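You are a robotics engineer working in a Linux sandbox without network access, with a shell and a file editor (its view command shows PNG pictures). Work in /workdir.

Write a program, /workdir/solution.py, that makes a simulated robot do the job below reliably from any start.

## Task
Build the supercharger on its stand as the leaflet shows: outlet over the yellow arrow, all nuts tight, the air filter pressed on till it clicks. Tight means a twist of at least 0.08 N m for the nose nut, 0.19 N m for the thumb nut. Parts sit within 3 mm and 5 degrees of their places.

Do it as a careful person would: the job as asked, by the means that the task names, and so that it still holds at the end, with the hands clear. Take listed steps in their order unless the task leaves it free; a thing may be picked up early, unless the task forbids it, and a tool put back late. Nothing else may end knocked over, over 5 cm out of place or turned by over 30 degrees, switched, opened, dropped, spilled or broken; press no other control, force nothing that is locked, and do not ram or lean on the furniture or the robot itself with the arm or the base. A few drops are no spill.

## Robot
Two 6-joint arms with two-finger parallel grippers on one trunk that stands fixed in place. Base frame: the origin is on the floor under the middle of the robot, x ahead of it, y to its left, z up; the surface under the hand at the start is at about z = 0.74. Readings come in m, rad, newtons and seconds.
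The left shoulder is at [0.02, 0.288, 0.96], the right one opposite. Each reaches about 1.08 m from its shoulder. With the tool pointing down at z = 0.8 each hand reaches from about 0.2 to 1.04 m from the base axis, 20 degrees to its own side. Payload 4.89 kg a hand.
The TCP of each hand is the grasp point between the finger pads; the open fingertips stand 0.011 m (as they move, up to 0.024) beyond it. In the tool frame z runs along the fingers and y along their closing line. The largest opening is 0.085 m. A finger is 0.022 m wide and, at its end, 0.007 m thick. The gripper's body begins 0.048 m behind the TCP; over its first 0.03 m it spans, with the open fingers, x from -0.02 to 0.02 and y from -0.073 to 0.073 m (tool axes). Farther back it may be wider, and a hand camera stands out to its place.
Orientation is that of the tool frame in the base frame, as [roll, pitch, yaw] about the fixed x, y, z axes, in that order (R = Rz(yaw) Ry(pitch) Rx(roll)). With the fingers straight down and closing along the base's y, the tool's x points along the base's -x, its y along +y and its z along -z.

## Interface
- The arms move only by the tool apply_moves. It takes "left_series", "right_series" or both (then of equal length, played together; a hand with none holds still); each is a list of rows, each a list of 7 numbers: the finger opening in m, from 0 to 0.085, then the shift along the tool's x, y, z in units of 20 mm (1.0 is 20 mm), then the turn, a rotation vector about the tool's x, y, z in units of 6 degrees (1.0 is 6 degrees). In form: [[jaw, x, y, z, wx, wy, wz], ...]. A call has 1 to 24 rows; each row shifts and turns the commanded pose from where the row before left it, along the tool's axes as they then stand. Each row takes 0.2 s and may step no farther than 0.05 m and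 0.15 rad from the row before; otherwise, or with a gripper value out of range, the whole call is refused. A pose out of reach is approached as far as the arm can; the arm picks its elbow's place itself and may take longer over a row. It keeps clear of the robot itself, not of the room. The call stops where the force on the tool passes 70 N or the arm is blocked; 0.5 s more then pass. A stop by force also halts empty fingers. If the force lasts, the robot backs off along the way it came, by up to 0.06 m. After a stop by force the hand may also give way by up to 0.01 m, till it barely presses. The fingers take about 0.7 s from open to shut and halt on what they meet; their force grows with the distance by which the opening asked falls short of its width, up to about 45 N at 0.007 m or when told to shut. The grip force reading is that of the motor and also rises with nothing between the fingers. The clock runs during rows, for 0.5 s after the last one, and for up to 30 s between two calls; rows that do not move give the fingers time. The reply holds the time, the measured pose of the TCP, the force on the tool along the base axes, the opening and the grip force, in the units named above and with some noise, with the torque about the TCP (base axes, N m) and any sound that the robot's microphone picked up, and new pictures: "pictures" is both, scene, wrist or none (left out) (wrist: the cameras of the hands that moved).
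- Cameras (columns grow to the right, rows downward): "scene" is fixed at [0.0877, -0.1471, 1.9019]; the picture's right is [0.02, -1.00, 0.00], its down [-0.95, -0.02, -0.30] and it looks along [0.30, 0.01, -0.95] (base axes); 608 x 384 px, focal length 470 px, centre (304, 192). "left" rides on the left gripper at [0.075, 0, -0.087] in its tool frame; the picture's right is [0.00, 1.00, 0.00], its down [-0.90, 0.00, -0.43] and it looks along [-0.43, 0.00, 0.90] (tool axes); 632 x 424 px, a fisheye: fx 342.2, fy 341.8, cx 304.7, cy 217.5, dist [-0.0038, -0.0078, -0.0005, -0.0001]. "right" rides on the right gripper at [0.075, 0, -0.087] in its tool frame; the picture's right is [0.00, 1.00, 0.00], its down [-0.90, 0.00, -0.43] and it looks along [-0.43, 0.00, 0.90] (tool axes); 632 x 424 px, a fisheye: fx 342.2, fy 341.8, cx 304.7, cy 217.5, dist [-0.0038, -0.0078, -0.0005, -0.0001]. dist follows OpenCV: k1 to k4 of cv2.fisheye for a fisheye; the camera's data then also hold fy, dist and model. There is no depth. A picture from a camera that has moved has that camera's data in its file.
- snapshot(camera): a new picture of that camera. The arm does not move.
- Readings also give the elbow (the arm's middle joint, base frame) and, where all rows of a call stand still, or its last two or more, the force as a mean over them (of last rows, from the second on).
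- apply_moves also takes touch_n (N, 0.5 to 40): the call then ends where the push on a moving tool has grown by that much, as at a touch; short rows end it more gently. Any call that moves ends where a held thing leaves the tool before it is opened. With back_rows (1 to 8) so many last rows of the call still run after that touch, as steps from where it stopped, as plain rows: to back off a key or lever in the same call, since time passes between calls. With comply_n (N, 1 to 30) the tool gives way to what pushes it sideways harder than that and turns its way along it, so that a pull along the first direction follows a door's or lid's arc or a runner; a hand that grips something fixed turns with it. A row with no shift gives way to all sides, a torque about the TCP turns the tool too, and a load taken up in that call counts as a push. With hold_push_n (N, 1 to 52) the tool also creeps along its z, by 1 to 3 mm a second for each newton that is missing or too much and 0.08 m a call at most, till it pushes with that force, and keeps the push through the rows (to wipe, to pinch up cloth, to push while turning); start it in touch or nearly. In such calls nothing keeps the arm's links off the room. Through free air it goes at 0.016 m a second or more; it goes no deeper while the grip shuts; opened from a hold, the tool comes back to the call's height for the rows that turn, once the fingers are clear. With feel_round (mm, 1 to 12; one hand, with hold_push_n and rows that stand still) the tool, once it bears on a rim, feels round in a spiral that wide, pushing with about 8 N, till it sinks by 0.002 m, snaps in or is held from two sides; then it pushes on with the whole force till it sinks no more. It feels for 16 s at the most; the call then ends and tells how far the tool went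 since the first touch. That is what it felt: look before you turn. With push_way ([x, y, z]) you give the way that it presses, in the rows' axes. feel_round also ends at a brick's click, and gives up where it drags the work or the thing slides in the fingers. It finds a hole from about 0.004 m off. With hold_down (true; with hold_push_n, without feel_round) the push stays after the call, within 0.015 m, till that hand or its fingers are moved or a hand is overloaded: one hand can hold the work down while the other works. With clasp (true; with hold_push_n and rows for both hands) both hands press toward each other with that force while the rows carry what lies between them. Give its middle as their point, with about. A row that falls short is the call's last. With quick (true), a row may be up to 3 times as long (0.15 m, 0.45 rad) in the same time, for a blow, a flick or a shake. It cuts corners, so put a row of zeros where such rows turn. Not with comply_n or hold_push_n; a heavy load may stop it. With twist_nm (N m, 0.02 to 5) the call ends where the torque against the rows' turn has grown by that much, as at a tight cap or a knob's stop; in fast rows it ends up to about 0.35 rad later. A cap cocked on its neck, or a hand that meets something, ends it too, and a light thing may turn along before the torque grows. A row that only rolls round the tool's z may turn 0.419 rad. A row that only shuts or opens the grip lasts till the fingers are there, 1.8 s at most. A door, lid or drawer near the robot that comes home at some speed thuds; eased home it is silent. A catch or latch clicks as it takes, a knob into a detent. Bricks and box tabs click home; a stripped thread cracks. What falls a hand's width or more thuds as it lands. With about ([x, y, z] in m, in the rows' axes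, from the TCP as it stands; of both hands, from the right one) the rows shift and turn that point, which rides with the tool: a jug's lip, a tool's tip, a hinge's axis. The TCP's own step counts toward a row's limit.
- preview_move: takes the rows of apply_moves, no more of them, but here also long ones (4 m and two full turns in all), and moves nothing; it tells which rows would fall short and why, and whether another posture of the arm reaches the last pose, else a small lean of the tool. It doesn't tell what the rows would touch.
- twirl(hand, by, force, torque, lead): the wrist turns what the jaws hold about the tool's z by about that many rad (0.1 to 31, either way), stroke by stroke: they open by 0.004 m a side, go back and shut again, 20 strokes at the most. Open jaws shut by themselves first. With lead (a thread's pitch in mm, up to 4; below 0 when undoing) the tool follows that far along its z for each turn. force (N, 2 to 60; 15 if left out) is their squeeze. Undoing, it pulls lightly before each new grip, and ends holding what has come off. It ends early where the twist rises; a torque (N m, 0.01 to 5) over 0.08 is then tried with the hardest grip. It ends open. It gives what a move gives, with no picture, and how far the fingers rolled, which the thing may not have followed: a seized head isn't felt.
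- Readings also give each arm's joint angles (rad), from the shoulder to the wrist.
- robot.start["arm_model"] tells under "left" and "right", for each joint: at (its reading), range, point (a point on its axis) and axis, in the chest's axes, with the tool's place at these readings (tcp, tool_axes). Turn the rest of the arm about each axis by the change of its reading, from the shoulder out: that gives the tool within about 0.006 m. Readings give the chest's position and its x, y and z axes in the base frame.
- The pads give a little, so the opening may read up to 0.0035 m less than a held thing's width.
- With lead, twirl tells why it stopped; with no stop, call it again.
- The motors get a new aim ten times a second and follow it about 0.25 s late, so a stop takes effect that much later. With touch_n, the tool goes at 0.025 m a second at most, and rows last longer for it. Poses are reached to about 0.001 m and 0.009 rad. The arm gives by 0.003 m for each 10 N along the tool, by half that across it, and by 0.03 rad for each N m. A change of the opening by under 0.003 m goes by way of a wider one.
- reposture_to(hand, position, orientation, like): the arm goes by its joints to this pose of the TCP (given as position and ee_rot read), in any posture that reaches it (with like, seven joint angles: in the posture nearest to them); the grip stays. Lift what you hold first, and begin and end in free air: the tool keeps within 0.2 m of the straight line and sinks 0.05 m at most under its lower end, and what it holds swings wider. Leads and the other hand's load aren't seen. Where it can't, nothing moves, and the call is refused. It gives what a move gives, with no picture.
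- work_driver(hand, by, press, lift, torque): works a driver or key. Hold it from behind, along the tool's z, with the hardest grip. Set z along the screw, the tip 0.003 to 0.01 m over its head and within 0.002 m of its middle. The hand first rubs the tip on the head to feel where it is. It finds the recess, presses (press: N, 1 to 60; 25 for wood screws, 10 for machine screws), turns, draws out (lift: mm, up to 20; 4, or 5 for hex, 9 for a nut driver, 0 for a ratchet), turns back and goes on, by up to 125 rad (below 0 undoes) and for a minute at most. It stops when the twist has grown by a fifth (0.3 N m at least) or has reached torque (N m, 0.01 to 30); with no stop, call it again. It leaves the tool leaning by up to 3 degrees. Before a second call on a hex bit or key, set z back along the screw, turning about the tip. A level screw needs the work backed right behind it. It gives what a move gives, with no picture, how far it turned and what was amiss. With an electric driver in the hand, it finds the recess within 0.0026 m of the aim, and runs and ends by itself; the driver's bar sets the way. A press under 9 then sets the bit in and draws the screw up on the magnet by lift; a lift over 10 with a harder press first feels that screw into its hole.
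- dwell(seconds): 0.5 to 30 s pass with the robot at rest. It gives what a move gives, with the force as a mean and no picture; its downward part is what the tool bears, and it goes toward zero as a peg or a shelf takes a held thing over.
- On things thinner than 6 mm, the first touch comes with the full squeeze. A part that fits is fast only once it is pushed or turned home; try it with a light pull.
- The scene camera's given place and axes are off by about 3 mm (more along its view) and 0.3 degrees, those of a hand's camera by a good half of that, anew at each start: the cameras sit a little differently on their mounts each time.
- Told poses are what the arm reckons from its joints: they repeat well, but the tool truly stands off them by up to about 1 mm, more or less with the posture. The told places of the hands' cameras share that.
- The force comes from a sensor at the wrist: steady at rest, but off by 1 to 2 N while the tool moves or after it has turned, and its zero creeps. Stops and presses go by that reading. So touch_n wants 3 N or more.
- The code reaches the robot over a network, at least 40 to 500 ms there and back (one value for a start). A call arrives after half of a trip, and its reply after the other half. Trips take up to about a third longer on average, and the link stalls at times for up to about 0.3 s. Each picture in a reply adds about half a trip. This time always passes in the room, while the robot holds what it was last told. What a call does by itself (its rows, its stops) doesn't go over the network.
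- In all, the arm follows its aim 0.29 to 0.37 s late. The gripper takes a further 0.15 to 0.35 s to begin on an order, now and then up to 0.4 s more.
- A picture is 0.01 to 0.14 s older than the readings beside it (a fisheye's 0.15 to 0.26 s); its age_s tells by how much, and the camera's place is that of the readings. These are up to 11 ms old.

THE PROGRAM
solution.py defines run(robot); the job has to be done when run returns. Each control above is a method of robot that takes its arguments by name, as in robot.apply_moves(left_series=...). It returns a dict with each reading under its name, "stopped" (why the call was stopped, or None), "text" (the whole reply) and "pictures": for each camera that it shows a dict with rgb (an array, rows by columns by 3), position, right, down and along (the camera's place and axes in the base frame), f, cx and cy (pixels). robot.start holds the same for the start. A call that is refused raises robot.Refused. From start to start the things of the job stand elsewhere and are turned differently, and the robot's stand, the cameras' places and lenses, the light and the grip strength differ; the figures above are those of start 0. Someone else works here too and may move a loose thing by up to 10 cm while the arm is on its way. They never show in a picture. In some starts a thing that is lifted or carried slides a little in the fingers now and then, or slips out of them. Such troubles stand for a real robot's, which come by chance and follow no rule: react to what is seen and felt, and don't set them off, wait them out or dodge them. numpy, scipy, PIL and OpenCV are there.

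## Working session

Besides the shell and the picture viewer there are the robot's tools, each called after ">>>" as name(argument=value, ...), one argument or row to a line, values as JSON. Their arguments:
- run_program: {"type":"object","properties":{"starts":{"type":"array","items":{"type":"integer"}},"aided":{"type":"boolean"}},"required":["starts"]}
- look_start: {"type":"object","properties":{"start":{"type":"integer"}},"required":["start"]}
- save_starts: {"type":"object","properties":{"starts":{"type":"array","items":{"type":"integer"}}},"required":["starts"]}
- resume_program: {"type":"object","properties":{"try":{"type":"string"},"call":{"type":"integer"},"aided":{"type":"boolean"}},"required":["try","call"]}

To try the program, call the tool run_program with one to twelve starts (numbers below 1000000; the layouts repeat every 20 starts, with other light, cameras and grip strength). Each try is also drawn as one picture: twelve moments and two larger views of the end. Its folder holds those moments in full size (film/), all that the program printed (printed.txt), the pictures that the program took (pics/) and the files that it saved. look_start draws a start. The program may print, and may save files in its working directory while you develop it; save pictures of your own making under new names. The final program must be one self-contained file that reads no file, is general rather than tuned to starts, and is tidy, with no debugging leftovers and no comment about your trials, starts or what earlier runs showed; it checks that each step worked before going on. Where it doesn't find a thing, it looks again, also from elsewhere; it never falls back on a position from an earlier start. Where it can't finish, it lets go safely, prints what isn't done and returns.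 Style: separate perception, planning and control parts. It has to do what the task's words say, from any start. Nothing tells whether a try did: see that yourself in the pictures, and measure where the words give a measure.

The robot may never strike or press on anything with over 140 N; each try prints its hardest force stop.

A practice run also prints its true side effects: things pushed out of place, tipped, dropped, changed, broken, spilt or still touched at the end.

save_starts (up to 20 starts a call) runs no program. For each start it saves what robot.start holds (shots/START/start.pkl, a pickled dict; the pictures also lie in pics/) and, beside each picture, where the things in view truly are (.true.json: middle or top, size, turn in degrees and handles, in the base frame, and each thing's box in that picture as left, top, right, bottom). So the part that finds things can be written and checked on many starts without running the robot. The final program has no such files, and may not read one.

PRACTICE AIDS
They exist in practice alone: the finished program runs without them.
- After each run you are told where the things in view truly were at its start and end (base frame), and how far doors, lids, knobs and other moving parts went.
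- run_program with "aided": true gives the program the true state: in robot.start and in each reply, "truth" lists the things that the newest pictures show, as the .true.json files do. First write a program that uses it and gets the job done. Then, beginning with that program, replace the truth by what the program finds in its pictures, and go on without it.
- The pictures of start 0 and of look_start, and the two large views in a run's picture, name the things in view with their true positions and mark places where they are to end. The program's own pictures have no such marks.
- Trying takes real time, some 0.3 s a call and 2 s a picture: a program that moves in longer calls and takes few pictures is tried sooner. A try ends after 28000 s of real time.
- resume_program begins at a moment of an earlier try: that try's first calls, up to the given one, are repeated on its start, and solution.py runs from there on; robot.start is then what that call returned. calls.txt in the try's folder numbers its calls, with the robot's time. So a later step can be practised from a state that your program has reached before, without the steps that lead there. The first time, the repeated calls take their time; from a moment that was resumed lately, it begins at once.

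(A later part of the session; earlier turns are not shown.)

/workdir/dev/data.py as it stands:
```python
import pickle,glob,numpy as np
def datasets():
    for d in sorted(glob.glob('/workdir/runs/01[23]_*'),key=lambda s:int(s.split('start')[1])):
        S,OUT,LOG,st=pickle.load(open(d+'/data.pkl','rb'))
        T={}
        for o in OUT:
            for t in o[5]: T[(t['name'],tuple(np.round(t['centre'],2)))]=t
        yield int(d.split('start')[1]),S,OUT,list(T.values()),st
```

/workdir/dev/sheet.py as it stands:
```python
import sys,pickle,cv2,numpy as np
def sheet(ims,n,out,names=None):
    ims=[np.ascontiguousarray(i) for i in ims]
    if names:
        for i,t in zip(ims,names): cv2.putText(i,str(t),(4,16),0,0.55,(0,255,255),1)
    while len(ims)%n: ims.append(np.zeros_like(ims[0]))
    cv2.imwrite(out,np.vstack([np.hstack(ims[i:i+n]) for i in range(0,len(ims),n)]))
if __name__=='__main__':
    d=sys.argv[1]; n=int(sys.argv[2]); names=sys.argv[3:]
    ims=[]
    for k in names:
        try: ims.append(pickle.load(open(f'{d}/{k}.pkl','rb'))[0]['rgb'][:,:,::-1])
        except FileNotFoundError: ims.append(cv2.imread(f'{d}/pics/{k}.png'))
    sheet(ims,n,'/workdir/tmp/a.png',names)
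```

```bash
cd /workdir && cat src/20_see.py src/30_bench.py
```

```text
# ======================================================================
# Perception
# ======================================================================

GLANCE = 8      # so few points are tried at each place in the first pass of a search


def ramp(x, zero, one):
    return np.clip((x - zero) / (one - zero), 0, 1)


def paint_maps(rgb):
    """How well each pixel fits each paint, judged against the colour of the bench top."""
    rgb = cv2.GaussianBlur(rgb.astype(np.float32), (0, 0), 0.7)
    log = np.log(rgb + 8)
    redness, yellowness, light = log[..., 0] - log[..., 1], log[..., 1] - log[..., 2], log.max(-1)
    bench = (redness > 0.02) & (redness < 0.35) & (yellowness > 0.12) & (yellowness < 0.6) & (light > np.log(70))
    if not bench.any():
        bench[:] = True
    r, y, v = (channel - np.median(channel[bench]) for channel in (redness, yellowness, light))
    glare = 0.6 * ramp(rgb[..., 0], 225, 250) * ramp(y, -0.25, -0.12)
    neutral = ramp(y, -0.07, -0.15) * ramp(y, -0.6, -0.45) * ramp(abs(r + 0.1), 0.25, 0.15)
    return {
        "bench": ramp(np.hypot(r, y), 0.1, 0.06) * ramp(v, -0.9, -0.6),
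        "black": ramp(v, -1.2, -2.0) * ramp(r, 0.5, 0.3),
        "dark": ramp(v, -0.7, -1.7) * ramp(r, 0.5, 0.3),
        "slate": neutral * ramp(v, 0.15, -0.1) * ramp(v, -1.6, -1.3),
        "grey": neutral * ramp(v, -1.1, -0.6),
        "red": ramp(r, 0.35, 0.6) * ramp(y - 0.3 * r, -0.15, -0.3),
        "copper": np.maximum(ramp(r, 0.08, 0.25) * ramp(y - 0.3 * r, -0.4, -0.25) * ramp(y - r, 0.35, 0.1), glare),
        "rose": ramp(r - 0.42 * y, 0.03, 0.09) * ramp(y - 0.4 * r, 0.0, -0.08) * ramp(v, -0.5, -0.2) * ramp(r, 1, 0.7),
        "gold": np.maximum(ramp(y, 0.15, 0.35) * ramp(y - r, 0.0, 0.2) * ramp(r, -0.3, -0.15), glare),
        "green": ramp(r, -0.25, -0.45) * ramp(y, -0.25, -0.1),
        "blue": ramp(y, -0.5, -0.7) * ramp(r, -0.2, -0.4),
        "purple": ramp(y, -0.4, -0.7) * ramp(r, -0.05, 0.1)}


def told_camera(picture):
    return Frame(np.array(picture["position"]), np.array([picture[k] for k in ("right", "down", "along")]).T)


class View:
    """One picture with its camera; a hand's picture also knows the hand that is in it."""

    def __init__(self, picture, tool=None, opening=None, mount=Frame()):
        self.picture, self.tool = picture, tool
        self.camera = told_camera(picture).carry(mount)
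        self.paints = {name: image.astype(np.float32) for name, image in paint_maps(picture["rgb"]).items()}
        self.tones = cv2.GaussianBlur(np.sqrt(picture["rgb"].astype(np.float32) + 4), (0, 0), 0.8)
        self.clear = np.ones(picture["rgb"].shape[:2], np.float32)
        if tool:
            self.clear[-20:] = 0
            self.clear = self.without(fingers(round(opening / MM)).placed(tool)).clear

    @property
    def eye(self):
        return self.camera.origin

    def project(self, points, camera=None):
        q = (camera or self.camera).to_local(points)
        lens = self.picture
        if lens.get("model") == "fisheye":
            off_axis = np.hypot(q[..., 0], q[..., 1]) + 1e-12
            angle = np.arctan2(off_axis, q[..., 2])
            scale = angle * np.polyval([*lens["dist"][::-1], 1], np.minimum(angle, 1.5) ** 2) / off_axis
        else:
            scale = 1 / np.maximum(q[..., 2], 1e-6)
        centre = [lens["cx"] - 0.5, lens["cy"] - 0.5]
        return q[..., :2] * scale[..., None] * [lens["f"], lens.get("fy", lens["f"])] + centre

    @staticmethod
    def sample(image, pixels):
        """The image between its pixels, and zero outside it."""
        table = pixels.reshape(-1, pixels.shape[-2], 2).astype(np.float32)
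        values = np.concatenate([cv2.remap(image, table[i:i + 30000], None, cv2.INTER_LINEAR)
                                 for i in range(0, len(table), 30000)])
        return values.reshape(pixels.shape[:-1] + image.shape[2:])

    def remounted(self, mount):
        view = copy(self)
        view.camera = told_camera(self.picture).carry(mount)
        return view

    def without(self, solids):
        """This view with the given solids blotted out."""
        mask = np.ones_like(self.clear)
        for solid in solids:
            pixels = self.project(solid.frame.to_world(solid.hull)).astype(np.int32)
            cv2.fillConvexPoly(mask, cv2.convexHull(pixels), 0)
        view = copy(self)
        view.clear = self.clear * cv2.erode(mask, np.ones((7, 7)))
        return view

    def shows(self, point):
        return self.sample(self.clear, self.project(point[None]))[0] > 0.5


@lru_cache(maxsize=None)
def swatches(shape, slack):
    """For each paint, points on the shape; and points just beside it. All come with their normals.

    A second word after a paint marks a feature that is judged by itself. Bare steel is not judged.
    """
    extent = max(np.ptp(solid.bounds, axis=0).max() for solid in shape.solids)
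    step = max(extent / 60, 0.8 * MM)
    skin, skin_normals, paints = shape.shell(step)
    halo, halo_normals, _ = shape.shell(1.5 * step, 3.5 * MM + extent / 50 + slack)
    shuffled = np.random.default_rng(0).permutation
    patches = {}
    for paint in sorted(set(paints) - {"steel"}):
        chosen = shuffled(np.flatnonzero(paints == paint))
        patches[paint] = skin[chosen], skin_normals[chosen]
    chosen = shuffled(len(halo))
    return patches, (halo[chosen], halo_normals[chosen])


def likeness(shape, origins, axes, views, count=200, slack=0.0):
    """For each place, how far the pictures show the shape's paints on it and not beside it (1 at best).

    With slack, a place that is off by about that much still does well.
    """
    patches, halo = swatches(shape, slack)

    def mean_paint(points, normals, paints, weigh, unseen):
        points, normals = points @ axes.T, normals @ axes.T
        total, weight = np.zeros((len(paints), len(origins))), np.zeros(len(origins))
        for view in views:
            pixels = view.project(origins[:, None] + points)
            share = weigh(unit(view.eye - origins - points.mean(0)) @ normals.T)
            share *= view.sample(view.clear, pixels) / (share.sum(1, keepdims=True) + 1e-9)
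            share *= share.sum(1, keepdims=True)
            weight += share.sum(1)
            total += [(share * (view.sample(view.paints[paint.split()[0]], pixels) - unseen)).sum(1)
                      for paint in paints]
        return unseen + total / np.maximum(weight, 0.15 * len(views))

    contrast = np.vstack([mean_paint(points[:count], normals[:count], [paint], lambda facing: facing.clip(0), 0)
                          for paint, (points, normals) in patches.items()])
    if count > GLANCE and "bench" not in patches:
        contrast -= mean_paint(halo[0][:2 * count], halo[1][:2 * count], list(patches),
                               lambda facing: np.exp(-(facing / 0.25) ** 2), 1)
    contrast = contrast.clip(0)
    return contrast.mean(0) if slack else (contrast.mean(0) + contrast.min(0)) / 2


def climb(shape, frame, views, step, turn):
    """Slides and turns a place on the level to where the likeness is greatest."""
    around = grid(np.arange(-2, 3), np.arange(-2, 3), [0]) / 2
    middle = np.mean([points.mean(0) for points, _ in swatches(shape, 0.0)[0].values()], axis=0)
    for scale, slack in ((1, step / 2), (1, 0.0), (0.5, 0.0), (0.5, 0.0), (0.2, 0.0)):
        turned = [frame.turned(rot_z(a), frame.to_world(middle)) for a in {0, -turn * scale, turn * scale}]
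        scores = np.array([likeness(shape, f.origin + around * step * scale, f.axes, views, 150, slack)
                           for f in turned])
        which, where = np.unravel_index(scores.argmax(), scores.shape)
        frame = turned[which].shifted(around[where] * step * scale)
    return float(scores.max()), frame


def search(shape, rests, spots, step, views, most):
    """The likeliest places of a shape that rests in one of the given ways on one of the spots."""
    scores = np.ones((len(rests), len(spots)))
    for count, keep in ((GLANCE, scores.size), (30, 8000), (120, 400)):
        chosen = scores >= max(0.08, np.sort(scores, axis=None)[-min(keep, scores.size)])
        scores[:] = 0
        for row, rest, short in zip(scores, rests, chosen):
            if short.any():
                row[short] = likeness(shape, spots[short] + rest.origin, rest.axes, views, count, step / 2)
    found = []
    while len(found) < most and scores.max() > 0.08:
        which, where = np.unravel_index(scores.argmax(), scores.shape)
        score, frame = climb(shape, rests[which].shifted(spots[where]), views, step, 6 * DEG * (len(rests) > 1))
        if len(rests) > 1:
            turned = [rest.shifted(frame.carry(rests[which].inverse).origin) for rest in rests]
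            best = max(turned, key=lambda f: likeness(shape, f.origin[None], f.axes, views, 100, step / 2)[0])
            score, frame = max((score, frame), climb(shape, best, views, step / 2, 6 * DEG), key=lambda item: item[0])
        found.append((score, frame))
        scores[:, np.linalg.norm(spots - spots[where], axis=1) < 3 * step] = 0
    return sorted(found, key=lambda item: -item[0])


def trace_edges(view, camera, points, tangents, reach):
    """Looks across each expected edge for a true one: which points show, the normals, and the offsets in pixels."""
    pixels = view.project(points, camera)
    normals = unit(view.project(points + 0.1 * MM * tangents, camera) - pixels)[:, ::-1] * [1, -1]
    offsets = np.arange(-reach - 1, reach + 1.01, 0.5)
    across = pixels[:, None] + offsets[:, None] * normals[:, None]
    profile = view.sample(view.tones, across)
    slope = np.linalg.norm(profile[:, 2:] - profile[:, :-2], axis=-1)
    before, here, after = slope[:, :-2], slope[:, 1:-1], slope[:, 2:]
    merit = (here >= before) * (here > after) * (here > 0.22) * np.sqrt(here) * np.exp(-(offsets[2:-2] / reach) ** 2)
    best = np.arange(len(points)), merit.argmax(1)
    finer = 0.25 * (after - before)[best] / np.maximum((2 * here - before - after)[best], 1e-6)
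    miss = np.where(merit[best] > 0, offsets[2:-2][best[1]] + finer, np.nan)
    return view.sample(view.clear, across).min(1) > 0.5, pixels, normals, miss


@dataclass(frozen=True)
class Fit:
    frame: Frame
    mount: Frame       # how the camera sits off its told place
    support: float     # share of the expected edges that the pictures show


def fit_edges(shape, frame, views, spread, mount_spread=(0,) * 6, reaches=(5, 3, 2, 2), axes=np.eye(3)):
    """Moves a shape onto the edges in the pictures.

    The spreads say how far the shape may shift along and turn about the given axes, and the camera likewise.
    """
    spread = np.r_[spread, mount_spread]
    free = np.flatnonzero(spread)
    pivot = Frame(frame.origin, axes)

    def place(x):
        values = np.zeros(12)
        values[free] = x * spread[free]
        return pivot.stepped(values[:6]).carry(pivot.relative(frame)), Frame().stepped(values[6:])

    def residuals(x, traces):
        moved, mount = place(x)
        out = [((view.project(moved.to_world(points), view.camera.carry(mount)) - pixels) * normals).sum(1)
               for view, points, pixels, normals in traces]
        out = [2.5 * np.sign(e) * np.sqrt(np.log1p((e / softness) ** 2) * 30 / max(len(e), 30)) * softness
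               for e in out]
        return np.concatenate(out + [x])

    x = np.zeros(len(free))
    outlines = [shape.edges(frame.to_local(view.eye)) for view in views]
    for reach in reaches:
        moved, mount = place(x)
        softness, traces, misses = reach / 4, [], []
        for view, (points, tangents) in zip(views, outlines):
            shown, pixels, normals, miss = trace_edges(view, view.camera.carry(mount), moved.to_world(points),
                                                       tangents @ moved.axes.T, reach)
            misses.append(miss[shown])
            good = shown & np.isfinite(miss)
            traces.append((view, points[good], (pixels + miss[:, None] * normals)[good], normals[good]))
        x = least_squares(residuals, x, args=(traces,), max_nfev=12).x
    misses = np.concatenate(misses)
    return Fit(*place(x), float((abs(misses) < 1.2).sum() / max(len(misses), 20)))



@dataclass(eq=False)
class Part:
    kind: Kind
    frame: Frame
    merit: float = 1.0     # how well the pictures showed it there

    @property
    def middle(self):
        return self.frame.to_world(UP * self.kind.height / 2)

    @property
    def solids(self):
        return self.kind.shape.placed(self.frame)


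def turns(count, span=2 * np.pi):
    return [Frame(axes=rot_z(span * i / count)) for i in range(count)]


def rests(kind, lying):
    """The ways in which a part may rest on the bench, with its middle over the origin."""
    if not lying:
        return turns(24 // kind.symmetry, 2 * np.pi / kind.symmetry) if kind.symmetry else [Frame()]
    on_side = Frame(np.array([-kind.height / 2, 0, kind.radius + (CRADLE if kind is COUPLER else 0)]), LYING)
    return [turn.carry(on_side) for turn in (turns(10, np.pi) if kind.reversible else turns(20))]


def measure(part, views, reaches=(6, 3, 2)):
    """A resting part at the place where its edges fit the pictures, with the merit of that sighting."""
    kind = part.kind
    views = [view for view in views if view.shows(part.middle)] or views
    turn = 0.1 if kind.symmetry or not part.frame.upright else 0
    fit = fit_edges(kind.shape, part.frame, views, [4 * MM, 4 * MM, 0, 0, 0, turn], reaches=reaches)
    colour = likeness(kind.shape, fit.frame.origin[None], fit.frame.axes, views)[0]
    return Part(kind, fit.frame, colour * fit.support)


def seen_grip(kind, grip, view):
    """How a part sits in the hand by one picture, given how it sat last: it may have slid and swung between the pads."""
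    fit = fit_edges(kind.shape, view.tool.carry(grip), [view], [3 * MM, 0.5 * MM, 3 * MM, 0, 0.03, 0],
                    reaches=(12, 7, 4, 2), axes=view.tool.axes)
    return replace(fit, frame=view.tool.relative(fit.frame))


def calibrate(stand, views):
    """The stand's true place and how one hand's camera sits on its mount, from several of its pictures."""
    stand = climb(STAND, stand, views, 8 * MM, 3 * DEG)[1]
    return fit_edges(STAND, stand, views, [5 * MM, 5 * MM, 0.1 * MM, 0, 0, 0.05], [2 * MM] * 3 + [0.003] * 3,
                     reaches=(8, 5, 3, 2, 2))


def find_stand(views):
    """The stand's rough place, or None."""
    spots = grid(np.arange(0.25, 1.1, 0.02), np.arange(-0.6, 0.6, 0.02), [BENCH_TOP])
    found = search(STAND, turns(24), spots, 0.02, views, 3)
    return found[0][1] if found and found[0][0] > 0.25 else None


class Bench:
    """What is known of the things on the bench."""
    BELIEVED = 0.16

    def __init__(self, stand):
        self.stand = stand
        self.outline = self.rack = self.leaflet = None
        self.loose, self.seated = [], []

    @property
    def top(self):
        return self.stand.origin[2]

    def missing(self, kind):
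        return kind.count - sum(part.kind is kind for part in self.loose + self.seated)

    def known_solids(self, but=None):
        """All that could be taken for a loose part, or hide one."""
        solids = STAND.placed(self.stand)[1:] + (LEAFLET.placed(self.leaflet) if self.leaflet else [])
        return solids + [solid for part in self.loose + self.seated if part is not but for solid in part.solids]

    def in_front_of(self, part, eye):
        """The known solids that may hide some of a part from the eye."""
        return [solid for solid in self.known_solids(but=part)
                if solid.frame.to_world(solid.hull)[:, 2].max() > part.middle[2]
                and gap(solid.frame.to_world(solid.bounds.mean(0)), eye) < gap(part.middle, eye)]

    def floor(self, spots):
        height = np.full(len(spots), self.top)
        for frame, shape in ((self.stand, STAND), (self.rack, RACK)):
            if frame:
                low, high = shape.solids[0].bounds
                local = frame.to_local(spots)[:, :2]
                height[((local > low[:2]) & (local < high[:2])).all(1)] += high[2]
        return height

    def spots(self, step, near, within, radius=0.0):
        """Places where a thing of that radius could rest, each at the height of what it would rest on."""
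        spots = grid(*[near[i] + np.arange(-within, within + step / 2, step) for i in (0, 1)], [self.top])
        spots = spots[(np.hypot(*(spots - near)[:, :2].T) <= within) & (self.outline.find_simplex(spots[:, :2]) >= 0)
                      & (np.hypot(*(spots - self.stand.origin)[:, :2].T) > 0.04 + 1.2 * radius)]
        if self.leaflet:
            local = self.leaflet.to_local(spots)
            spots = spots[(local[:, 0] < 0) | (abs(local[:, 1]) > 0.21)]
        spots[:, 2] = self.floor(spots)
        return spots

    def find_outline(self, views):
        """The bench top is the largest patch that all pictures show in its colour."""
        ticks = [self.stand.origin[i] + np.arange(-0.7, 0.7, 0.01) for i in (0, 1)]
        cells = grid(*ticks, [self.top]).reshape(len(ticks[0]), -1, 3)
        pixels = [view.project(cells) for view in views]
        bare = sum(view.sample(view.paints["bench"] * view.clear, p) for view, p in zip(views, pixels))
        seen = sum(view.sample(view.clear, p) for view, p in zip(views, pixels))
        patch = cv2.morphologyEx((bare > 0.7 * seen + 0.1).astype(np.uint8), cv2.MORPH_OPEN, np.ones((3, 3)))
        _, labels, stats, _ = cv2.connectedComponentsWithStats(patch)
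        large = 1 + np.flatnonzero(stats[1:, cv2.CC_STAT_AREA] > 0.2 * stats[1:, cv2.CC_STAT_AREA].max())
        self.outline = Delaunay(cells[np.isin(labels, large), :2])

    def find_leaflet(self, views):
        facing_robot = [Frame(axes=rot_z(angle * DEG)) for angle in range(-40, 41, 8)]
        found = search(LEAFLET_FOOT, facing_robot, self.spots(0.02, self.stand.origin, 0.45), 0.02, views, 3)
        if found and found[0][0] > 0.3:
            spread = [10 * MM, 10 * MM, 0, 0, 0, 0.05]
            self.leaflet = fit_edges(LEAFLET, found[0][1], views, spread, reaches=(12, 6, 3)).frame

    def find_rack(self, views, near, within):
        """The rack, and the rotor that stands in it."""
        places = [frame for _, frame in search(FULL_RACK, turns(24), self.spots(0.012, near, within), 0.012, views, 3)]
        fits = [fit_edges(FULL_RACK, frame, views, [5 * MM, 5 * MM, 0, 0, 0, 0.1], reaches=(7, 4, 2)) for frame in places]
        best = max(fits, key=lambda fit: fit.support, default=None)
        if best and best.support > 0.45:
            self.rack = best.frame
            self.loose.append(Part(ROTOR, self.rack.carry(ROTOR_IN_RACK)))

    def sightings(self, kind, views, near, within, toppled):
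        """Candidates for parts of a kind, the best first."""
        step = float(np.clip(0.7 * kind.radius, 5 * MM, 15 * MM))
        spots = self.spots(step, near, within, kind.radius)
        can_lie = kind in (SPACER, COUPLER) or toppled and not kind.symmetry
        can_stand = kind is not COUPLER or toppled
        found = [measure(Part(kind, frame), views)
                 for lying, possible in ((False, can_stand), (True, can_lie)) if possible
                 for _, frame in search(kind.shape, rests(kind, lying), spots, step, views, self.missing(kind) + 2)]
        return sorted(found, key=lambda part: -part.merit)

    def take_stock(self, views, near, within, toppled=False):
        """Looks in the pictures for the parts that are missing; what is found is blotted out for the next ones."""
        if self.missing(ROTOR):
            self.find_rack(views, near, within)
        views = [view.without(self.known_solids()) for view in views]
        for kind in PLAINEST_FIRST:
            for part in self.sightings(kind, views, near, within, toppled) if self.missing(kind) else []:
                if self.missing(kind) and measure(part, views, (2,)).merit > self.BELIEVED:
                    self.loose.append(part)
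                    views = [view.without(part.solids) for view in views]

    def check(self, part, view):
        """Whether a part is still at its place; if so, that place is measured anew."""
        view = view.without(self.in_front_of(part, view.eye))
        near = Part(part.kind, climb(part.kind.shape, part.frame, [view], 2 * MM, 0)[1])
        found = max((measure(guess, [view]) for guess in (part, near)), key=lambda sighting: sighting.merit)
        if found.merit < self.BELIEVED / 2:
            return False
        part.frame, part.merit = found.frame, found.merit
        return True

    def review(self, view, target):
        """Checks a part and its neighbours against a new picture, and follows those that were moved."""
        around = target.middle
        neighbours = [part for part in self.loose if gap(part.middle, around) < 0.14 and view.shows(part.middle)]
        doubted = [part for part in {target, *neighbours} if not self.check(part, view)]
        self.loose = [part for part in self.loose if part not in doubted]
        if doubted:
            self.take_stock([view], around, 0.22)
        self.loose += [part for part in doubted if part is not target and self.missing(part.kind)]
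```

```bash
cd /workdir && cat src/40_plan.py src/50_control.py
```

```text
# ======================================================================
# Planning
# ======================================================================

class Reach:
    """Closed-form kinematics of one arm in its elbow-up posture."""
    ROLL_LIMIT = 2.85
    NEAREST_WRIST = 0.17

    def __init__(self, model, chest):
        point, axis = np.array(model["point"]), np.array(model["axis"])
        self.base = point[0] + chest

        def in_plane(a, b):
            return float(np.linalg.norm(np.cross(point[a] - point[b], axis[1])))

        self.farthest_wrist = in_plane(3, 1) + in_plane(4, 3) - 0.008
        self.offset = float((point[5] - point[0]) @ axis[1])
        self.wrist_link = abs(float((point[6] - point[5]) @ axis[5]))
        self.tool_link = abs(float((np.array(model["tcp"]) - point[5]) @ axis[6]))

    def solve(self, pose):
        """Heading of the arm's plane, distance of the wrist from the shoulder, roll of the tool."""
        x_axis, _, z_axis = pose.frame.axes.T
        centre = pose.p - self.tool_link * z_axis - self.base
        radius = max(np.hypot(*centre[:2]), abs(self.offset) + 1e-6)
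        bearing = np.arctan2(centre[1], centre[0]) - np.arcsin(self.offset / radius)
        link = unit(np.cross(z_axis, heading(bearing + np.pi / 2)))
        wrist = centre - self.wrist_link * link
        roll = np.arctan2(np.cross(link, -x_axis) @ z_axis, link @ -x_axis)
        return bearing, float(np.hypot(wrist @ heading(bearing), wrist[2])), float(roll)

    def allows(self, *poses):
        for pose in poses:
            _, stretch, roll = self.solve(pose)
            if not self.NEAREST_WRIST < stretch < self.farthest_wrist or abs(roll) > self.ROLL_LIMIT:
                return False
        return True

    def bearing(self, point):
        return self.solve(Pose(point, 0.0))[0]

    def unwound_yaw(self, pose):
        """The pose's yaw, counted so that going from one to another keeps the wrist off its stop."""
        bearing, _, roll = self.solve(pose)
        return bearing - roll + wrap(pose.yaw - bearing + roll)

    def between(self, a, b, share, swing):
        """A pose on the way from a to b: on the straight line, or swinging round the arm's base."""
        p = a.p + share * (b.p - a.p)
        if swing:
            ends = [complex(*(end.p - self.base)[:2]) for end in (a, b)]
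            radius = abs(ends[0]) + share * (abs(ends[1]) - abs(ends[0]))
            angle = np.angle(ends[0]) + share * np.angle(ends[1] / ends[0])
            p = at_height(self.base + radius * heading(angle), p[2])
        yaw = (1 - share) * self.unwound_yaw(a) + share * self.unwound_yaw(b)
        return Pose(p, yaw, a.tilt + share * (b.tilt - a.tilt))

    def vantage(self, target, z, yaw=None):
        """A pose at that height from which the hand's camera has the target in plain view, or None."""
        for yaw in ([] if yaw is None else [yaw]) + [self.bearing(target)]:
            for tilt in sorted(np.arange(-25, 56, 5) * DEG, key=abs):
                camera = Pose(np.zeros(3), yaw, tilt).frame.to_world(CAMERA)
                ahead = (z + camera[2] - target[2]) * np.tan(tilt + 13 * DEG)
                pose = Pose(at_height(target - camera - ahead * heading(yaw), z), yaw, tilt)
                if self.allows(pose):
                    return pose
        return None


class Room:
    """How much room there is round the things on the bench."""
    AMPLE = 20 * MM

    def __init__(self, bench, but=None, keep=lambda points: slice(None)):
        things = [(STAND, bench.stand), (RACK, bench.rack), (LEAFLET, bench.leaflet)]
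        things += [(part.kind.shape, part.frame) for part in bench.loose + bench.seated if part is not but]
        points = np.vstack([frame.to_world(shape.shell(8 * MM if shape is LEAFLET else 3 * MM)[0])
                            for shape, frame in things if frame])
        self.tree, self.floor = cKDTree(points[keep(points)]), bench.top

    def around(self, points):
        return min(self.AMPLE, self.tree.query(points, distance_upper_bound=self.AMPLE)[0].min())

    def for_hand(self, pose, opening):
        points = pose.frame.to_world(hand_points(round(opening / MM)))
        body = points[np.linalg.norm(points - pose.p, axis=1) > 0.08]
        return min(self.around(points), body[:, 2].min() - self.floor)

    def height_across(self, reach, a, b, body):
        """The lowest height at which the points of hand and load swing from a to b well clear of everything."""
        shares = np.linspace(0, 1, 3 + int(gap(a.p, b.p) / 0.025 + abs(reach.unwound_yaw(a) - reach.unwound_yaw(b)) / 0.25))
        z = max(a.p[2], b.p[2])
        swept = [reach.between(a.at(z), b.at(z), share, True).frame.to_world(body) for share in shares]
        rise = max(0.0, self.floor + 0.085 - min(points[:, 2].min() for points in swept))
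        while rise < 0.3 and any(self.around(points + rise * UP) < 0.012 for points in swept):
            rise += 0.01
        return z + rise


@dataclass(frozen=True, eq=False)
class Seat:
    """Where a part belongs. It comes in against the z axis of the frame."""
    kind: Kind
    frame: Frame
    stroke: float          # how far from home it first meets what it goes on or into
    sill: float = 0.0      # the fingertips must stay so far over its foot
    lead: float = 0.0      # for a nut: how far from home its thread may take

    @property
    def way_out(self):
        return self.frame.axes[:, 2]

    def on(self, stand):
        return replace(self, frame=stand.carry(self.frame))

    @cached_property
    def choices(self):
        """All ways of sitting there that are equally good."""
        flipped = Frame(UP * self.kind.height, rot_y(np.pi))
        return [self.frame.carry(turn).carry(flip) for turn in turns(self.kind.symmetry or 24)
                for flip in [Frame()] + [flipped] * self.kind.reversible]


def seat(kind, height, meets, at=(0, 0, 0), yaw=0.0, sill=0, lead=0):
    """An upright Seat, from heights over the bench in millimetres."""
    return Seat(kind, Frame(mm(*at) + mm(0, 0, height), rot_z(yaw)), *mm(meets - height, sill, lead))


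LEAFLET_STEPS = [
    seat(ROTOR, 2, 26), seat(STATOR, 20, 146), seat(JACKET, 23, 146),
    *[seat(SPACER, 26, 144, stud) for stud in STUDS],
    seat(PLATE, 81, 146), seat(BEARING, 87, 146, sill=13.5), seat(SEAL, 89, 146), seat(COLLAR, 99, 146, sill=7.5),
    seat(WHEEL, 109, 146), seat(NOSE_NUT, 135, 146, lead=7), seat(VOLUTE, 89, 155, yaw=-90 * DEG),
    *[seat(THUMB_NUT, 126, 144, stud, lead=5) for stud in STUDS],
    Seat(COUPLER, Frame(mm(-46.5, -74, 109), rot_z(-90 * DEG) @ LYING), 36 * MM),
    seat(FILTER, 146, 159)]

SPARE = 12 * MM         # the jaws open so much wider than a part
STEEPEST = 52 * DEG


def pinch(point, yaw, tilt, width):
    """The pose in which pads that are shut to a width have their lowest corner level with a point between them."""
    inset = PAD_HALF_WIDTH * (1 - 0.8 * min(abs(tilt) / (45 * DEG), 1))
    tips = (point + np.sign(tilt) * (PAD_HALF_WIDTH * np.cos(tilt) - inset) * heading(yaw)
            + PAD_HALF_WIDTH * abs(np.sin(tilt)) * UP)
    pose = Pose(tips, yaw, tilt)
    return pose.shifted(-fingertip(width) * pose.frame.axes[:, 2])


def lowest_tip(pose, width):
    return pose.p[2] - fingertip(width) * np.cos(pose.tilt) - PAD_HALF_WIDTH * abs(np.sin(pose.tilt))


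def grasps(part):
    """Poses in which the fingers can shut on a part, each with the width between them."""
    kind = part.kind
    if part.frame.upright:
        point = part.frame.origin + kind.hold * UP
        return [(pinch(point, part.frame.yaw + yaw * DEG, tilt * DEG, kind.width), kind.width)
                for tilt in (0, 8, -8, 16, -16, 24, -24, 34, -34, 45, -45) for yaw in range(0, 360, 15)]
    axis = part.frame.axes[:, 2]
    along = np.arctan2(axis[1], axis[0])
    depth = min(kind.radius - 1.5 * MM, 10 * MM)
    offsets = [0.0] if kind is COUPLER else [side * max(kind.height / 2 - 11 * MM, 0) for side in (-1, 1)]
    return [(pinch(part.middle + offset * axis - depth * UP, along + turn, tilt * DEG, kind.width), kind.width)
            for tilt in (0, 15, -15, 30, -30, 39, -39, 45, -45, 51, -51) for turn in (0, np.pi) for offset in offsets]


def hover(part, pick, width):
    """The pose just short of the part from which the fingers go straight in."""
    top = part.middle[2] + (part.kind.height / 2 if part.frame.upright else part.kind.radius)
    return pick.shifted(-pick.frame.axes[:, 2] * (top + 0.015 - lowest_tip(pick, width)) / np.cos(pick.tilt))


def tool_pose(place, grip):
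    """The pose of the tool that brings a part held with that grip to a place."""
    pose = Pose.nearest(place.carry(grip.inverse))
    return pose.shifted(place.origin - pose.frame.to_world(grip.origin))


def shortfall(seat, home, width):
    """How far short of home the hand must let go, to keep its tips over the sill and its palm off the post."""
    if not seat.frame.upright:
        return 0.0
    foot = seat.frame.origin[2]
    return max(0.0, foot + seat.sill - lowest_tip(home, width), foot + seat.stroke + 3 * MM - PALM - home.p[2])


@dataclass(frozen=True)
class Plan:
    side: str
    part: Part
    pick: Pose
    width: float
    place: Frame = None     # which of the seat's choices the part takes

    @property
    def home(self):
        return tool_pose(self.place, self.pick.frame.relative(self.part.frame))


def squeeze_cost(room):
    return np.inf if room < 2.5 * MM else 4 * (1 - room / Room.AMPLE) ** 3


class Planner:
    """Ways for either arm to take a part to a seat."""

    def __init__(self, bench, reaches, part, seat):
        self.reaches, self.part, self.seat = reaches, part, seat
        self.grasps = grasps(part)
        lowest = lowest_tip(*self.grasps[0]) - MM
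        self.at_pick = Room(bench, part, lambda points: points[:, 2] > lowest)
        self.at_seat = room_at(bench, seat, part)
        self.seat_costs = {}

    def posture_cost(self, side, pick):
        reach = self.reaches[side]
        return 3 * abs(pick.tilt) + 0.15 * abs(reach.solve(pick)[2]) + 4 * abs(self.part.middle[1] - reach.base[1])

    def pick_cost(self, plan):
        poses = plan.pick, hover(self.part, plan.pick, plan.width)
        if not self.reaches[plan.side].allows(*poses, plan.pick.shifted(0.1 * UP)):
            return np.inf
        return squeeze_cost(min(self.at_pick.for_hand(pose, plan.width + SPARE) for pose in poses))

    def seat_cost(self, plan):
        seat, reach = self.seat, self.reaches[plan.side]
        tool = plan.place.carry(self.part.frame.relative(plan.pick.frame))
        if abs(tool.axes[2, 1]) > 0.03 or -tool.axes[2, 2] < np.cos(STEEPEST):
            return np.inf
        home = Pose.nearest(tool)
        key = (plan.side, *np.round([*home.p * 500, *heading(home.yaw) * 20, home.tilt * 20]))
        if key not in self.seat_costs:
            short = shortfall(seat, home, plan.width)
            ends = [home.shifted(seat.way_out * way) for way in (short, seat.stroke + 0.02)]
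            swings = [ends[0].swung(angle, seat.frame.origin) for angle in (-0.8, 0.8) if seat.lead]
            self.seat_costs[key] = np.inf if not reach.allows(*ends, *swings) else (
                squeeze_cost(min(self.at_seat.for_hand(pose, plan.width + SPARE) for pose in ends))
                + 0.15 * abs(reach.solve(home)[2]) + 30 * short)
        return self.seat_costs[key]

    def plans(self, side_in_use):
        """Yields whole plans with their costs, the cheapest first; each is worked out only when its turn comes."""
        order = count()
        queue = [(self.posture_cost(side, pick) + 0.4 * (side != side_in_use), next(order),
                  Plan(side, self.part, pick, width)) for side in self.reaches for pick, width in self.grasps]
        heapq.heapify(queue)
        while queue and np.isfinite(queue[0][0]):
            cost, _, plan = heapq.heappop(queue)
            if plan.place:
                yield cost, plan
                continue
            cost += self.pick_cost(plan)
            for place in self.seat.choices if np.isfinite(cost) else []:
                whole = replace(plan, place=place)
                heapq.heappush(queue, (cost + self.seat_cost(whole), next(order), whole))


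def room_at(bench, seat, part):
    """The room for a hand at a seat, leaving out what is under its fingertips or between them."""
    sill = seat.frame.origin[2] + max(seat.sill, seat.kind.hold) - MM if seat.frame.upright else bench.top
    return Room(bench, part, lambda points: (points[:, 2] > sill)
                & (np.hypot(*seat.frame.to_local(points)[:, :2].T) > seat.kind.width / 2))


def ranked_plans(bench, reaches, parts, seat, side_in_use):
    planners = [Planner(bench, reaches, part, seat).plans(side_in_use) for part in parts]
    return (plan for _, plan in heapq.merge(*planners, key=lambda item: item[0]))


def turning_arc(reach, room, pose, axis, opening):
    """How far a hand on a nut can swing back, and on, about the nut's axis."""
    def farthest(step):
        angle = 0.0
        while abs(angle) < 2 * np.pi:
            swung = pose.swung(angle + step, axis)
            if not reach.allows(swung) or room.for_hand(swung, opening) < 4 * MM:
                break
            angle += step
        return angle

    return farthest(0.1), farthest(-0.1)


# ======================================================================
# Control
# ======================================================================

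class Setback(Exception):
    """A step did not work out; it can be tried again."""


class Arm:
    """One arm with its hand and camera."""
    ROW_UNITS = np.repeat([20 * MM, 6 * DEG], 3)
    MOST_ROWS = 24

    def __init__(self, robot, side):
        self.robot, self.side = robot, side
        self.reach = Reach(robot.start["arm_model"][side], np.array(robot.start["chest position"]))
        self.read(robot.start)
        self.aim = self.frame      # the commanded pose, from which the next rows count
        self.tool_in_camera = told_camera(robot.start["pictures"][side]).relative(self.frame)
        self.mount = Frame()
        self.stand = None          # the stand's place as this arm reckons it
        self.jaws = WIDEST

    def read(self, reply):
        self.reply = reply
        self.frame = Frame(np.array(reply[f"{self.side}_position"]),
                           Rotation.from_euler("xyz", reply[f"{self.side}_ee_rot"]).as_matrix())
        self.opening = reply[f"{self.side}_opening"]

    @property
    def pose(self):
        return Pose.nearest(self.aim)

    @property
    def stopped(self):
        return self.reply.get("stopped") or ""

    def look(self):
        picture = self.robot.snapshot(camera=self.side)["pictures"][self.side]
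        return View(picture, told_camera(picture).carry(self.tool_in_camera), self.opening, self.mount)

    def steps(self, poses):
        frames = [self.aim] + [pose.frame for pose in poses]
        return np.array([a.step_to(b) for a, b in zip(frames, frames[1:])])

    def steps_along(self, pose_at, stride, turn):
        """The fewest equal steps along a path that keep within a stride and a turn."""
        number = 1
        while True:
            steps = self.steps([pose_at((i + 1) / number) for i in range(number)])
            excess = (np.linalg.norm(steps.reshape(-1, 2, 3), axis=2) / [stride, turn]).max()
            if excess <= 1 or number > 200:
                return steps
            number = max(number + 1, int(number * excess))

    def series(self, steps):
        return {f"{self.side}_series": [[self.jaws, *(step / self.ROW_UNITS).tolist()] for step in steps]}

    def follow_aim(self, steps):
        """Works out where a call has left the commanded pose: at its end, or as far along as the tool got."""
        scale, passed = np.repeat([1, 0.05], 3), []
        for step in steps:
            share = (self.aim.step_to(self.frame) * scale) @ (step * scale) / ((step * scale) @ (step * scale) + 1e-12)
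            passed.append(self.aim.stepped(step * np.clip(share, 0, 1)))
            self.aim = self.aim.stepped(step)
        if self.stopped:
            self.aim = min(passed, key=lambda aim: np.linalg.norm(aim.step_to(self.frame) * scale))
        if np.linalg.norm(self.aim.step_to(self.frame) * scale) > 5 * MM:
            self.aim = self.frame

    def play(self, steps, **options):
        self.read(self.robot.apply_moves(**self.series(steps), pictures="none", **options))
        self.follow_aim(steps)
        if "left the tool" in self.stopped:
            raise Setback("it slipped out of the fingers")

    def move(self, goal, stride=0.048, turn=0.145, swing=False, **options):
        """Goes to a pose; tells whether it got through without a stop."""
        for _ in range(12):
            start = self.pose
            steps = self.steps_along(lambda share: self.reach.between(start, goal, share, swing), stride, turn)
            self.play(steps[:self.MOST_ROWS], **options)
            if self.stopped or len(steps) <= self.MOST_ROWS:
                break
        return not self.stopped

    def go(self, goal, **options):
        """A move through free air, where the measured pose helps to keep track of the commanded one."""
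        for _ in range(2):
            if not self.move(goal, **options):
                break
            self.aim = self.aim.stepped(self.aim.step_to(self.frame) * np.repeat([0.5, 0.2], 3))
            if np.linalg.norm(self.frame.origin - goal.p) < 5 * MM:
                return
        raise Setback(f"the {self.side} hand did not get through")

    def settle(self, goal):
        for _ in range(2):
            if np.linalg.norm(self.frame.origin - goal.p) > 0.5 * MM:
                self.go(goal)

    def feel(self, goal, force, stride=2 * MM):
        """Goes toward a pose till it meets something; tells whether it did."""
        return not self.move(goal, stride=stride, touch_n=force)

    def travel(self, goal, room, load=None):
        """Goes up, across and down to a pose, clear of all that is known; load is points in the tool's frame."""
        body = hand_points(round(self.jaws / MM))
        z = room.height_across(self.reach, self.pose, goal, body if load is None else np.vstack([body, load]))
        if z > self.pose.p[2] + 3 * MM:
            self.move(self.pose.at(z))
        brisk = dict(stride=0.08, turn=0.3, quick=True) if load is None else {}
        if z > goal.p[2] + 3 * MM:
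            self.move(goal.at(z), swing=True, **brisk)
            self.go(goal)
        else:
            self.go(goal, swing=True, **brisk)

    def can_reach(self, poses):
        """Asks the robot whether the arm gets through these poses."""
        path = [self.reach.between(a, b, share, True)
                for a, b in zip([self.pose] + poses, poses) for share in (1 / 3, 2 / 3, 1)]
        try:
            return "fall short" not in self.robot.preview_move(**self.series(self.steps(path)))["text"]
        except self.robot.Refused:
            return False

    def set_jaws(self, opening):
        self.jaws = float(np.clip(opening, 0, WIDEST))
        self.play(np.zeros((1, 6)))

    def shut_on(self, width):
        """Grips hard; tells whether something of that width is between the pads."""
        self.set_jaws(width - 10 * MM)
        return self.holds(width)

    def holds(self, width):
        return abs(self.opening - width) < 3 * MM

    def stroke(self, angle, axis, sink, turn=0.4, **options):
        """Swings about an upright axis while sinking; tells how far it got."""
        start = self.pose
        yaw = self.reach.unwound_yaw(start)
        steps = self.steps_along(lambda share: start.swung(share * angle, axis).shifted(-share * sink * UP), 0.04, turn)
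        self.play(steps[:self.MOST_ROWS], quick=True, **options)
        return self.reach.unwound_yaw(self.pose) - yaw
```

```bash
cd /workdir && cat src/60_job.py dev/core.py; ls runs
```

```text
# ======================================================================
# The job
# ======================================================================

@dataclass
class Hold:
    """A part in a hand."""
    arm: Arm
    part: Part
    width: float
    grip: Frame        # the part in the tool's frame
    seen: Frame        # the same, as the hand's camera saw it while the part still rested

    @property
    def load(self):
        return self.grip.to_world(self.part.kind.shape.shell(5 * MM)[0])

    @property
    def frame(self):
        return self.arm.frame.carry(self.grip)


class Job:
    TRIES = 5
    LOOKOUT_Z = 1.06

    def __init__(self, robot):
        self.robot = robot
        self.arms = {side: Arm(robot, side) for side in ("right", "left")}
        self.reaches = {side: arm.reach for side, arm in self.arms.items()}
        self.arm = self.bench = None
        self.steps = list(LEAFLET_STEPS)

    # ----- getting about

    def park(self, arm):
        rest = Pose(np.array([0.40, np.copysign(0.50, arm.reach.base[1]), 1.12]), 0.0)
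        if self.bench:
            arm.travel(rest, Room(self.bench))
        else:
            arm.move(arm.pose.at(max(arm.pose.p[2], self.LOOKOUT_Z)))
            arm.go(rest, swing=True)

    def use(self, side):
        """Only one arm is over the bench at a time."""
        if self.arm and self.arm.side != side:
            self.park(self.arm)
        self.arm = self.arms[side]
        return self.arm

    def look_at(self, target, z, yaw=None):
        self.arm.jaws = WIDEST
        pose = self.arm.reach.vantage(target, z, yaw)
        if pose is None:
            raise Setback("no place to look from")
        self.arm.travel(pose, Room(self.bench))
        return self.arm.look()

    # ----- taking stock

    def survey(self):
        for arm in self.arms.values():
            self.park(arm)
        stand = find_stand([View(self.robot.snapshot(camera="scene")["pictures"]["scene"])])
        self.bench = Bench(stand)
        views = []
        for side in self.arms:
            views += self.survey_side(self.use(side))
        self.bench.find_outline(views)
        self.bench.find_leaflet(views)
        self.bench.take_stock(views, self.bench.stand.origin, 0.56)

    def look_over_half(self):
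        outward = np.sign(self.arm.reach.base[1])
        return [self.look_at(self.bench.stand.origin + (ahead, outward * aside, 0), self.LOOKOUT_Z, 0.0)
                for ahead, aside in ((0.15, 0.30), (-0.13, 0.26))]

    def look_again(self):
        views = []
        for side in sorted(self.arms, key=lambda side: side != self.arm.side):
            self.use(side)
            views += self.look_over_half()
        self.bench.take_stock(views, self.bench.stand.origin, 0.6, toppled=True)

    def survey_side(self, arm):
        """Looks over one half of the bench, and learns this arm's camera on the stand."""
        middle, wide = self.bench.stand.origin, self.look_over_half()
        bearing = arm.reach.bearing(middle)
        wide.append(self.look_at(middle, self.LOOKOUT_Z, bearing + wrap(45 * DEG - bearing, 90 * DEG)))
        close = []
        for roll in (0, -2.1, 2.1):
            arm.travel(Pose(middle + 0.19 * UP, bearing + roll), Room(self.bench))
            close.append(arm.look())
        fit = calibrate(self.bench.stand, wide[-1:] + close)
        arm.mount, arm.stand, self.bench.stand = fit.mount, fit.frame, fit.frame
        return [view.remounted(arm.mount) for view in wide]

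    # ----- picking

    def choose(self, parts, seat):
        """The best plan that the robot can also carry out."""
        for plan in islice(ranked_plans(self.bench, self.reaches, parts, seat, self.arm.side), 0, 200, 1):
            before, home = hover(plan.part, plan.pick, plan.width), plan.home
            over = home.shifted(seat.way_out * (seat.stroke + 0.02))
            z = max(before.p[2], over.p[2])
            if self.use(plan.side).can_reach([before.at(z), plan.pick, plan.pick.at(z), over.at(z), home]):
                return plan
        raise Setback("no way to take it to its place")

    def approach(self, seat):
        """Finds a part for the seat, has a close look at it and plans its move."""
        if not any(part.kind is seat.kind for part in self.bench.loose):
            self.look_again()
        parts = [part for part in self.bench.loose if part.kind is seat.kind]
        if not parts:
            raise Setback("it is not to be seen")
        plan = self.choose(parts, seat)
        view = self.look_at(plan.part.middle, max(self.bench.top + 0.19, plan.pick.p[2] + 0.08), plan.pick.yaw)
        self.bench.review(view, plan.part)
        if plan.part not in self.bench.loose:
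            raise Setback("it is no longer where it was")
        return self.choose([plan.part], seat)

    def pick(self, plan):
        arm, part, width = self.arm, plan.part, plan.width
        planned = part.frame
        arm.jaws = min(width + SPARE, WIDEST)
        arm.travel(hover(part, plan.pick, width), Room(self.bench))
        if not self.bench.check(part, arm.look()):
            raise Setback("it is no longer where it was")
        pick = Pose.nearest(part.frame.carry(planned.relative(plan.pick.frame)))
        arm.settle(hover(part, pick, width))
        if arm.feel(pick, 5, stride=5 * MM):
            raise Setback("the fingers met something on the way in")
        arm.settle(pick)
        if not arm.shut_on(width):
            raise Setback("the fingers did not get hold of it")
        view = arm.look()
        grip = view.tool.relative(measure(part, [view], reaches=(8, 4, 2)).frame)
        self.bench.loose.remove(part)
        return Hold(arm, part, width, grip, seen_grip(part.kind, grip, view).frame)

    def check_grip(self, hold):
        """Follows the part if it has slid in the fingers."""
        if not hold.arm.holds(hold.width):
            raise Setback("it slipped out of the fingers")
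        now = seen_grip(hold.part.kind, hold.seen, hold.arm.look()).frame
        if np.linalg.norm(now.origin - hold.seen.origin) > 1.5 * MM:
            hold.grip, hold.seen = now.carry(hold.seen.relative(hold.grip)), now

    # ----- fitting

    def carry(self, hold, seat, place):
        """Brings the part to just short of its seat; gives the pose in which it will be home."""
        arm, ahead = hold.arm, seat.way_out * (seat.stroke + 12 * MM)
        arm.move(arm.pose.shifted(0.03 * UP), stride=0.012)
        arm.travel(tool_pose(place, hold.grip).shifted(ahead), Room(self.bench), hold.load)
        self.check_grip(hold)
        home = tool_pose(place, hold.grip)
        arm.settle(home.shifted(seat.way_out * (seat.stroke + 4 * MM)))
        return home

    def slide_on(self, arm, seat, home, end):
        """Feels the part along its way in, to so far short of home; gives how far short it stays."""
        def short():
            return float((arm.frame.origin - home.p) @ seat.way_out)

        for way, stride in ((seat.stroke - 16 * MM, 2 * MM), (end + 5 * MM, 5 * MM), (end, 2 * MM)):
            way = max(way, end)
            if short() > way + MM and arm.feel(home.shifted(seat.way_out * way), 8, stride):
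                break
        return short()

    def let_go(self, hold):
        arm = hold.arm
        arm.set_jaws(hold.width + SPARE)
        arm.move(arm.pose.shifted(-arm.aim.axes[:, 2] * 0.03), stride=0.02)

    def screw(self, hold, seat):
        arm, axis = hold.arm, seat.frame.origin
        back, on = turning_arc(arm.reach, room_at(self.bench, seat, None), arm.pose, axis, hold.width + 8 * MM)
        angle, total = on, 0.0
        for _ in range(30):
            arm.set_jaws(hold.width - 2.5 * MM)
            turned = arm.stroke(angle, axis, -angle / (2 * np.pi) * MM, twist_nm=0.12)
            total += turned
            if arm.stopped:
                break
            arm.set_jaws(hold.width + 7 * MM)
            arm.stroke(back - on, axis, 0)
            angle = on - back

    def install(self, step):
        plan = self.approach(step.on(self.bench.stand))
        arm = self.arm
        seat = step.on(arm.stand)
        place = arm.stand.carry(self.bench.stand.relative(plan.place))
        hold = self.pick(plan)
        home = self.carry(hold, seat, place)
        end = shortfall(seat, home, hold.width)
        short = self.slide_on(arm, seat, home, end or -3 * MM)
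        print(f"{seat.kind.name}: short {short / MM:.1f} end {end / MM:.1f}")
        if seat.lead:
            self.screw(hold, seat)
        self.let_go(hold)
        self.bench.seated.append(Part(seat.kind, plan.place))
        self.look_at(seat.frame.origin, self.bench.top + 0.2, home.yaw)

    def recover(self):
        arm = self.arm
        arm.set_jaws(max(arm.jaws, arm.opening + SPARE))
        arm.move(arm.pose.shifted(-arm.aim.axes[:, 2] * 0.03), stride=0.02)

    def do_step(self, step):
        for _ in range(self.TRIES):
            try:
                return self.install(step)
            except Setback as setback:
                print(f"{step.kind.name}: {setback}")
                self.recover()
        raise Setback("out of tries")

    def build(self):
        if not self.bench:
            self.survey()
        while self.steps:
            self.do_step(self.steps[0])
            self.steps.pop(0)
        self.park(self.arm)


def run(robot):
    Job(robot).build()
import glob,sys,pickle,time
sys.path.insert(0,'/workdir/dev')
for _f in sorted(glob.glob('/workdir/src/*.py')): exec(compile(open(_f).read(),_f,'exec'))
from sheet import sheet
from data import datasets
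np.set_printoptions(precision=2,suppress=True,linewidth=200)
TN={'long spacer':'spacer','sealed bearing':'bearing'}
KINDS=PLAINEST_FIRST; KN={k.name:k for k in KINDS}
def true_frame(t):
    k=KN[TN.get(t['name'],t['name'])]; c=np.array(t['centre']); yaw=t['yaw']*DEG
    if t['tilt']>45 or k is COUPLER:
        A=rot_z(yaw)@LYING; return k,Frame(c-A[:,2]*k.height/2,A)
    if k is VOLUTE: c=c-.0145*heading(yaw)
    return k,Frame(at_height(c,t['foot_top_z'][0]),rot_z(yaw))
def crop(v,P,half,n=300,shapes=(),gamma=.75):
    uv=v.project(np.array(P)); h=half*342/np.linalg.norm(P-v.eye); s=2*h/n
    M=np.array([[s,0,uv[0]-h],[0,s,uv[1]-h]])
    im=cv2.warpAffine(v.picture['rgb'][:,:,::-1].copy(),M,(n,n),flags=cv2.INTER_CUBIC|cv2.WARP_INVERSE_MAP)
    im=((im/255.)**gamma*255).astype(np.uint8)
    for sh,f in shapes:
        p,_=sh.edges(f.to_local(v.eye))
        for q in (v.project(f.to_world(p))-(uv-h))/s: cv2.circle(im,tuple((q*8).astype(int)),6,(255,255,0),-1,cv2.LINE_AA,3)
    return im
def overlay(v,shapes):
    im=v.picture['rgb'][:,:,::-1].copy()
    for sh,f in shapes:
        p,_=sh.edges(f.to_local(v.eye))
        for q in v.project(f.to_world(p)):
            if abs(q).max()<2000: cv2.circle(im,tuple(np.round(q).astype(int)),0,(255,255,0),-1)
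    return im
def dviews(OUT): return [View(o[2],Frame(o[3],o[4]),.085) for o in OUT]
def cviews(n,OUT):
    CAL=pickle.load(open('/workdir/tmp/cal.pkl','rb'))
    return [View(o[2],Frame(o[3],o[4]),.085,Frame(*CAL[n,o[1]][:2])) for o in OUT]
# per-primitive residual analysis: for each rim, fit dr and dz from misses
def prim_report(items):
    acc={}
    for sh,f,v in items:
        eye=f.to_local(v.eye); allp,_=sh.edges(eye); tree=cKDTree(allp)
        for si,s in enumerate(sh.solids):
            for ei,(p,t) in enumerate(s.edges(s.frame.to_local(eye))):
                P=s.frame.to_world(p); ok=tree.query(P)[0]<1e-7
                if ok.sum()<2: continue
                if isinstance(s,Tube):
                    key=('r%.1f'%(np.hypot(*p[0,:2])*1e3),'z%.1f'%(p[:,2].mean()*1e3),'side' if abs(t[0,2])>.5 else 'rim')
                    rad=unit(p*[1,1,0])
                elif isinstance(s,Ball): key=('ball',); rad=unit(p)
                else:
                    if abs(t[0,2])>.5: continue
                    mid=s.bounds.mean(0); key=('box',str((np.ptp(s.bounds,axis=0)*1e3).round()),'hi' if p[0,2]>mid[2] else 'lo'); rad=unit((p.mean(0)-mid)*[1,1,0])*np.ones_like(p)
                A=f.axes@s.frame.axes; W=f.to_world(P[ok])
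                shown,px,nn,miss=trace_edges(v,v.camera,W,t[ok]@A.T,2.5)
                a=((v.project(W+rad[ok]@A.T*1e-3)-px)*nn).sum(1); b=((v.project(W+A[:,2]*1e-3)-px)*nn).sum(1)
                acc.setdefault(key,[]).append(np.c_[a,b,miss][shown])
    for k,r in acc.items():
        r=np.vstack(r); g=np.isfinite(r[:,2])
        if g.sum()<10: continue
        x=least_squares(lambda x:np.r_[r[g,:2]@x-r[g,2],x*.3],[0,0],loss='cauchy',f_scale=.4); e=x.fun[:-2]
        print('  ',*k,'n',len(r),'found %.2f'%g.mean(),'dr,dz',x.x,'mad %.2f'%np.median(abs(e)))
def benches(want=()):
    C=pickle.load(open('/workdir/tmp/fix.pkl','rb'))
    for n,S,OUT,T,st in datasets():
        if want and n not in want: continue
        V=cviews(n,OUT); vs=[V[i] for i in (0,1,2,6,7,8)]
        B=Bench(Frame(S)); B.outline=C[n][0]; B.leaflet=Frame(*C[n][1]); B.rack=Frame(*C[n][2]); B.loose.append(Part(ROTOR,B.rack.carry(ROTOR_IN_RACK)))
        yield n,B,vs,[true_frame(t) for t in T]
_w=open('/workdir/dev/wrap.py').read(); _KN=KN; exec(_w[_w.index('def _load'):_w.index('def _truth_of')])
class Run:
    def __init__(s,d):
        s.d=glob.glob(f'/workdir/runs/{d}*')[0]; s.log,looks=pickle.load(open(s.d+'/log.pkl','rb'))
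        s.looks={l[0]:l for l in looks if l[1]!='grip'}; s.grips={l[0]:(KN[l[2]],_load(l[3]),_load(l[4])) for l in looks if l[1]=='grip'}; s.calls={l[0]:l for l in s.log}
        s.files={}
        import json
        for f in glob.glob(s.d+'/pics/*.json'):
            if 'true' not in f: s.files[tuple(np.round(json.load(open(f))['position'],4))+(f.split('_')[-1][:-5],)]=s.files.get(tuple(np.round(json.load(open(f))['position'],4))+(f.split('_')[-1][:-5],),[])+[f[:-4]+'png']
        pngs=sorted(f for f in glob.glob(s.d+'/pics/*.png') if '/000_' not in f and 'scene' not in f); s.png=dict(zip(sorted(s.looks),pngs[-len(s.looks):] if len(pngs)>len(s.looks) else pngs))
    def view(s,n):
        _,side,tags,tool,op,mount,stand,bench=s.looks[n]
        pic=dict(s.calls[n][4]['pictures'][side],rgb=cv2.imread(s.png[n])[:,:,::-1].copy())
        return View(pic,_load(tool),op,_load(mount))
    def bench(s,n): return _load(s.looks[n][7])
    def stand(s,n): return _load(s.looks[n][6])
    def tags(s,n): return s.looks[n][2]
    def truth(s,n,kind,near):
        c=[true_frame(t) for t in s.calls[n][4].get('truth',[]) if TN.get(t['name'],t['name'])==kind.name]
        return min((f for k,f in c),key=lambda f:np.linalg.norm(f.origin-near),default=None)
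002_start2
003_start0
004_start0
005_start0
006_start0
007_start0
008_start0
009_start0
010_start0
012_start19
013_start0
013_start14
013_start15
013_start18
013_start2
013_start6
013_start9
014_start0
015_start0
016_start0
```

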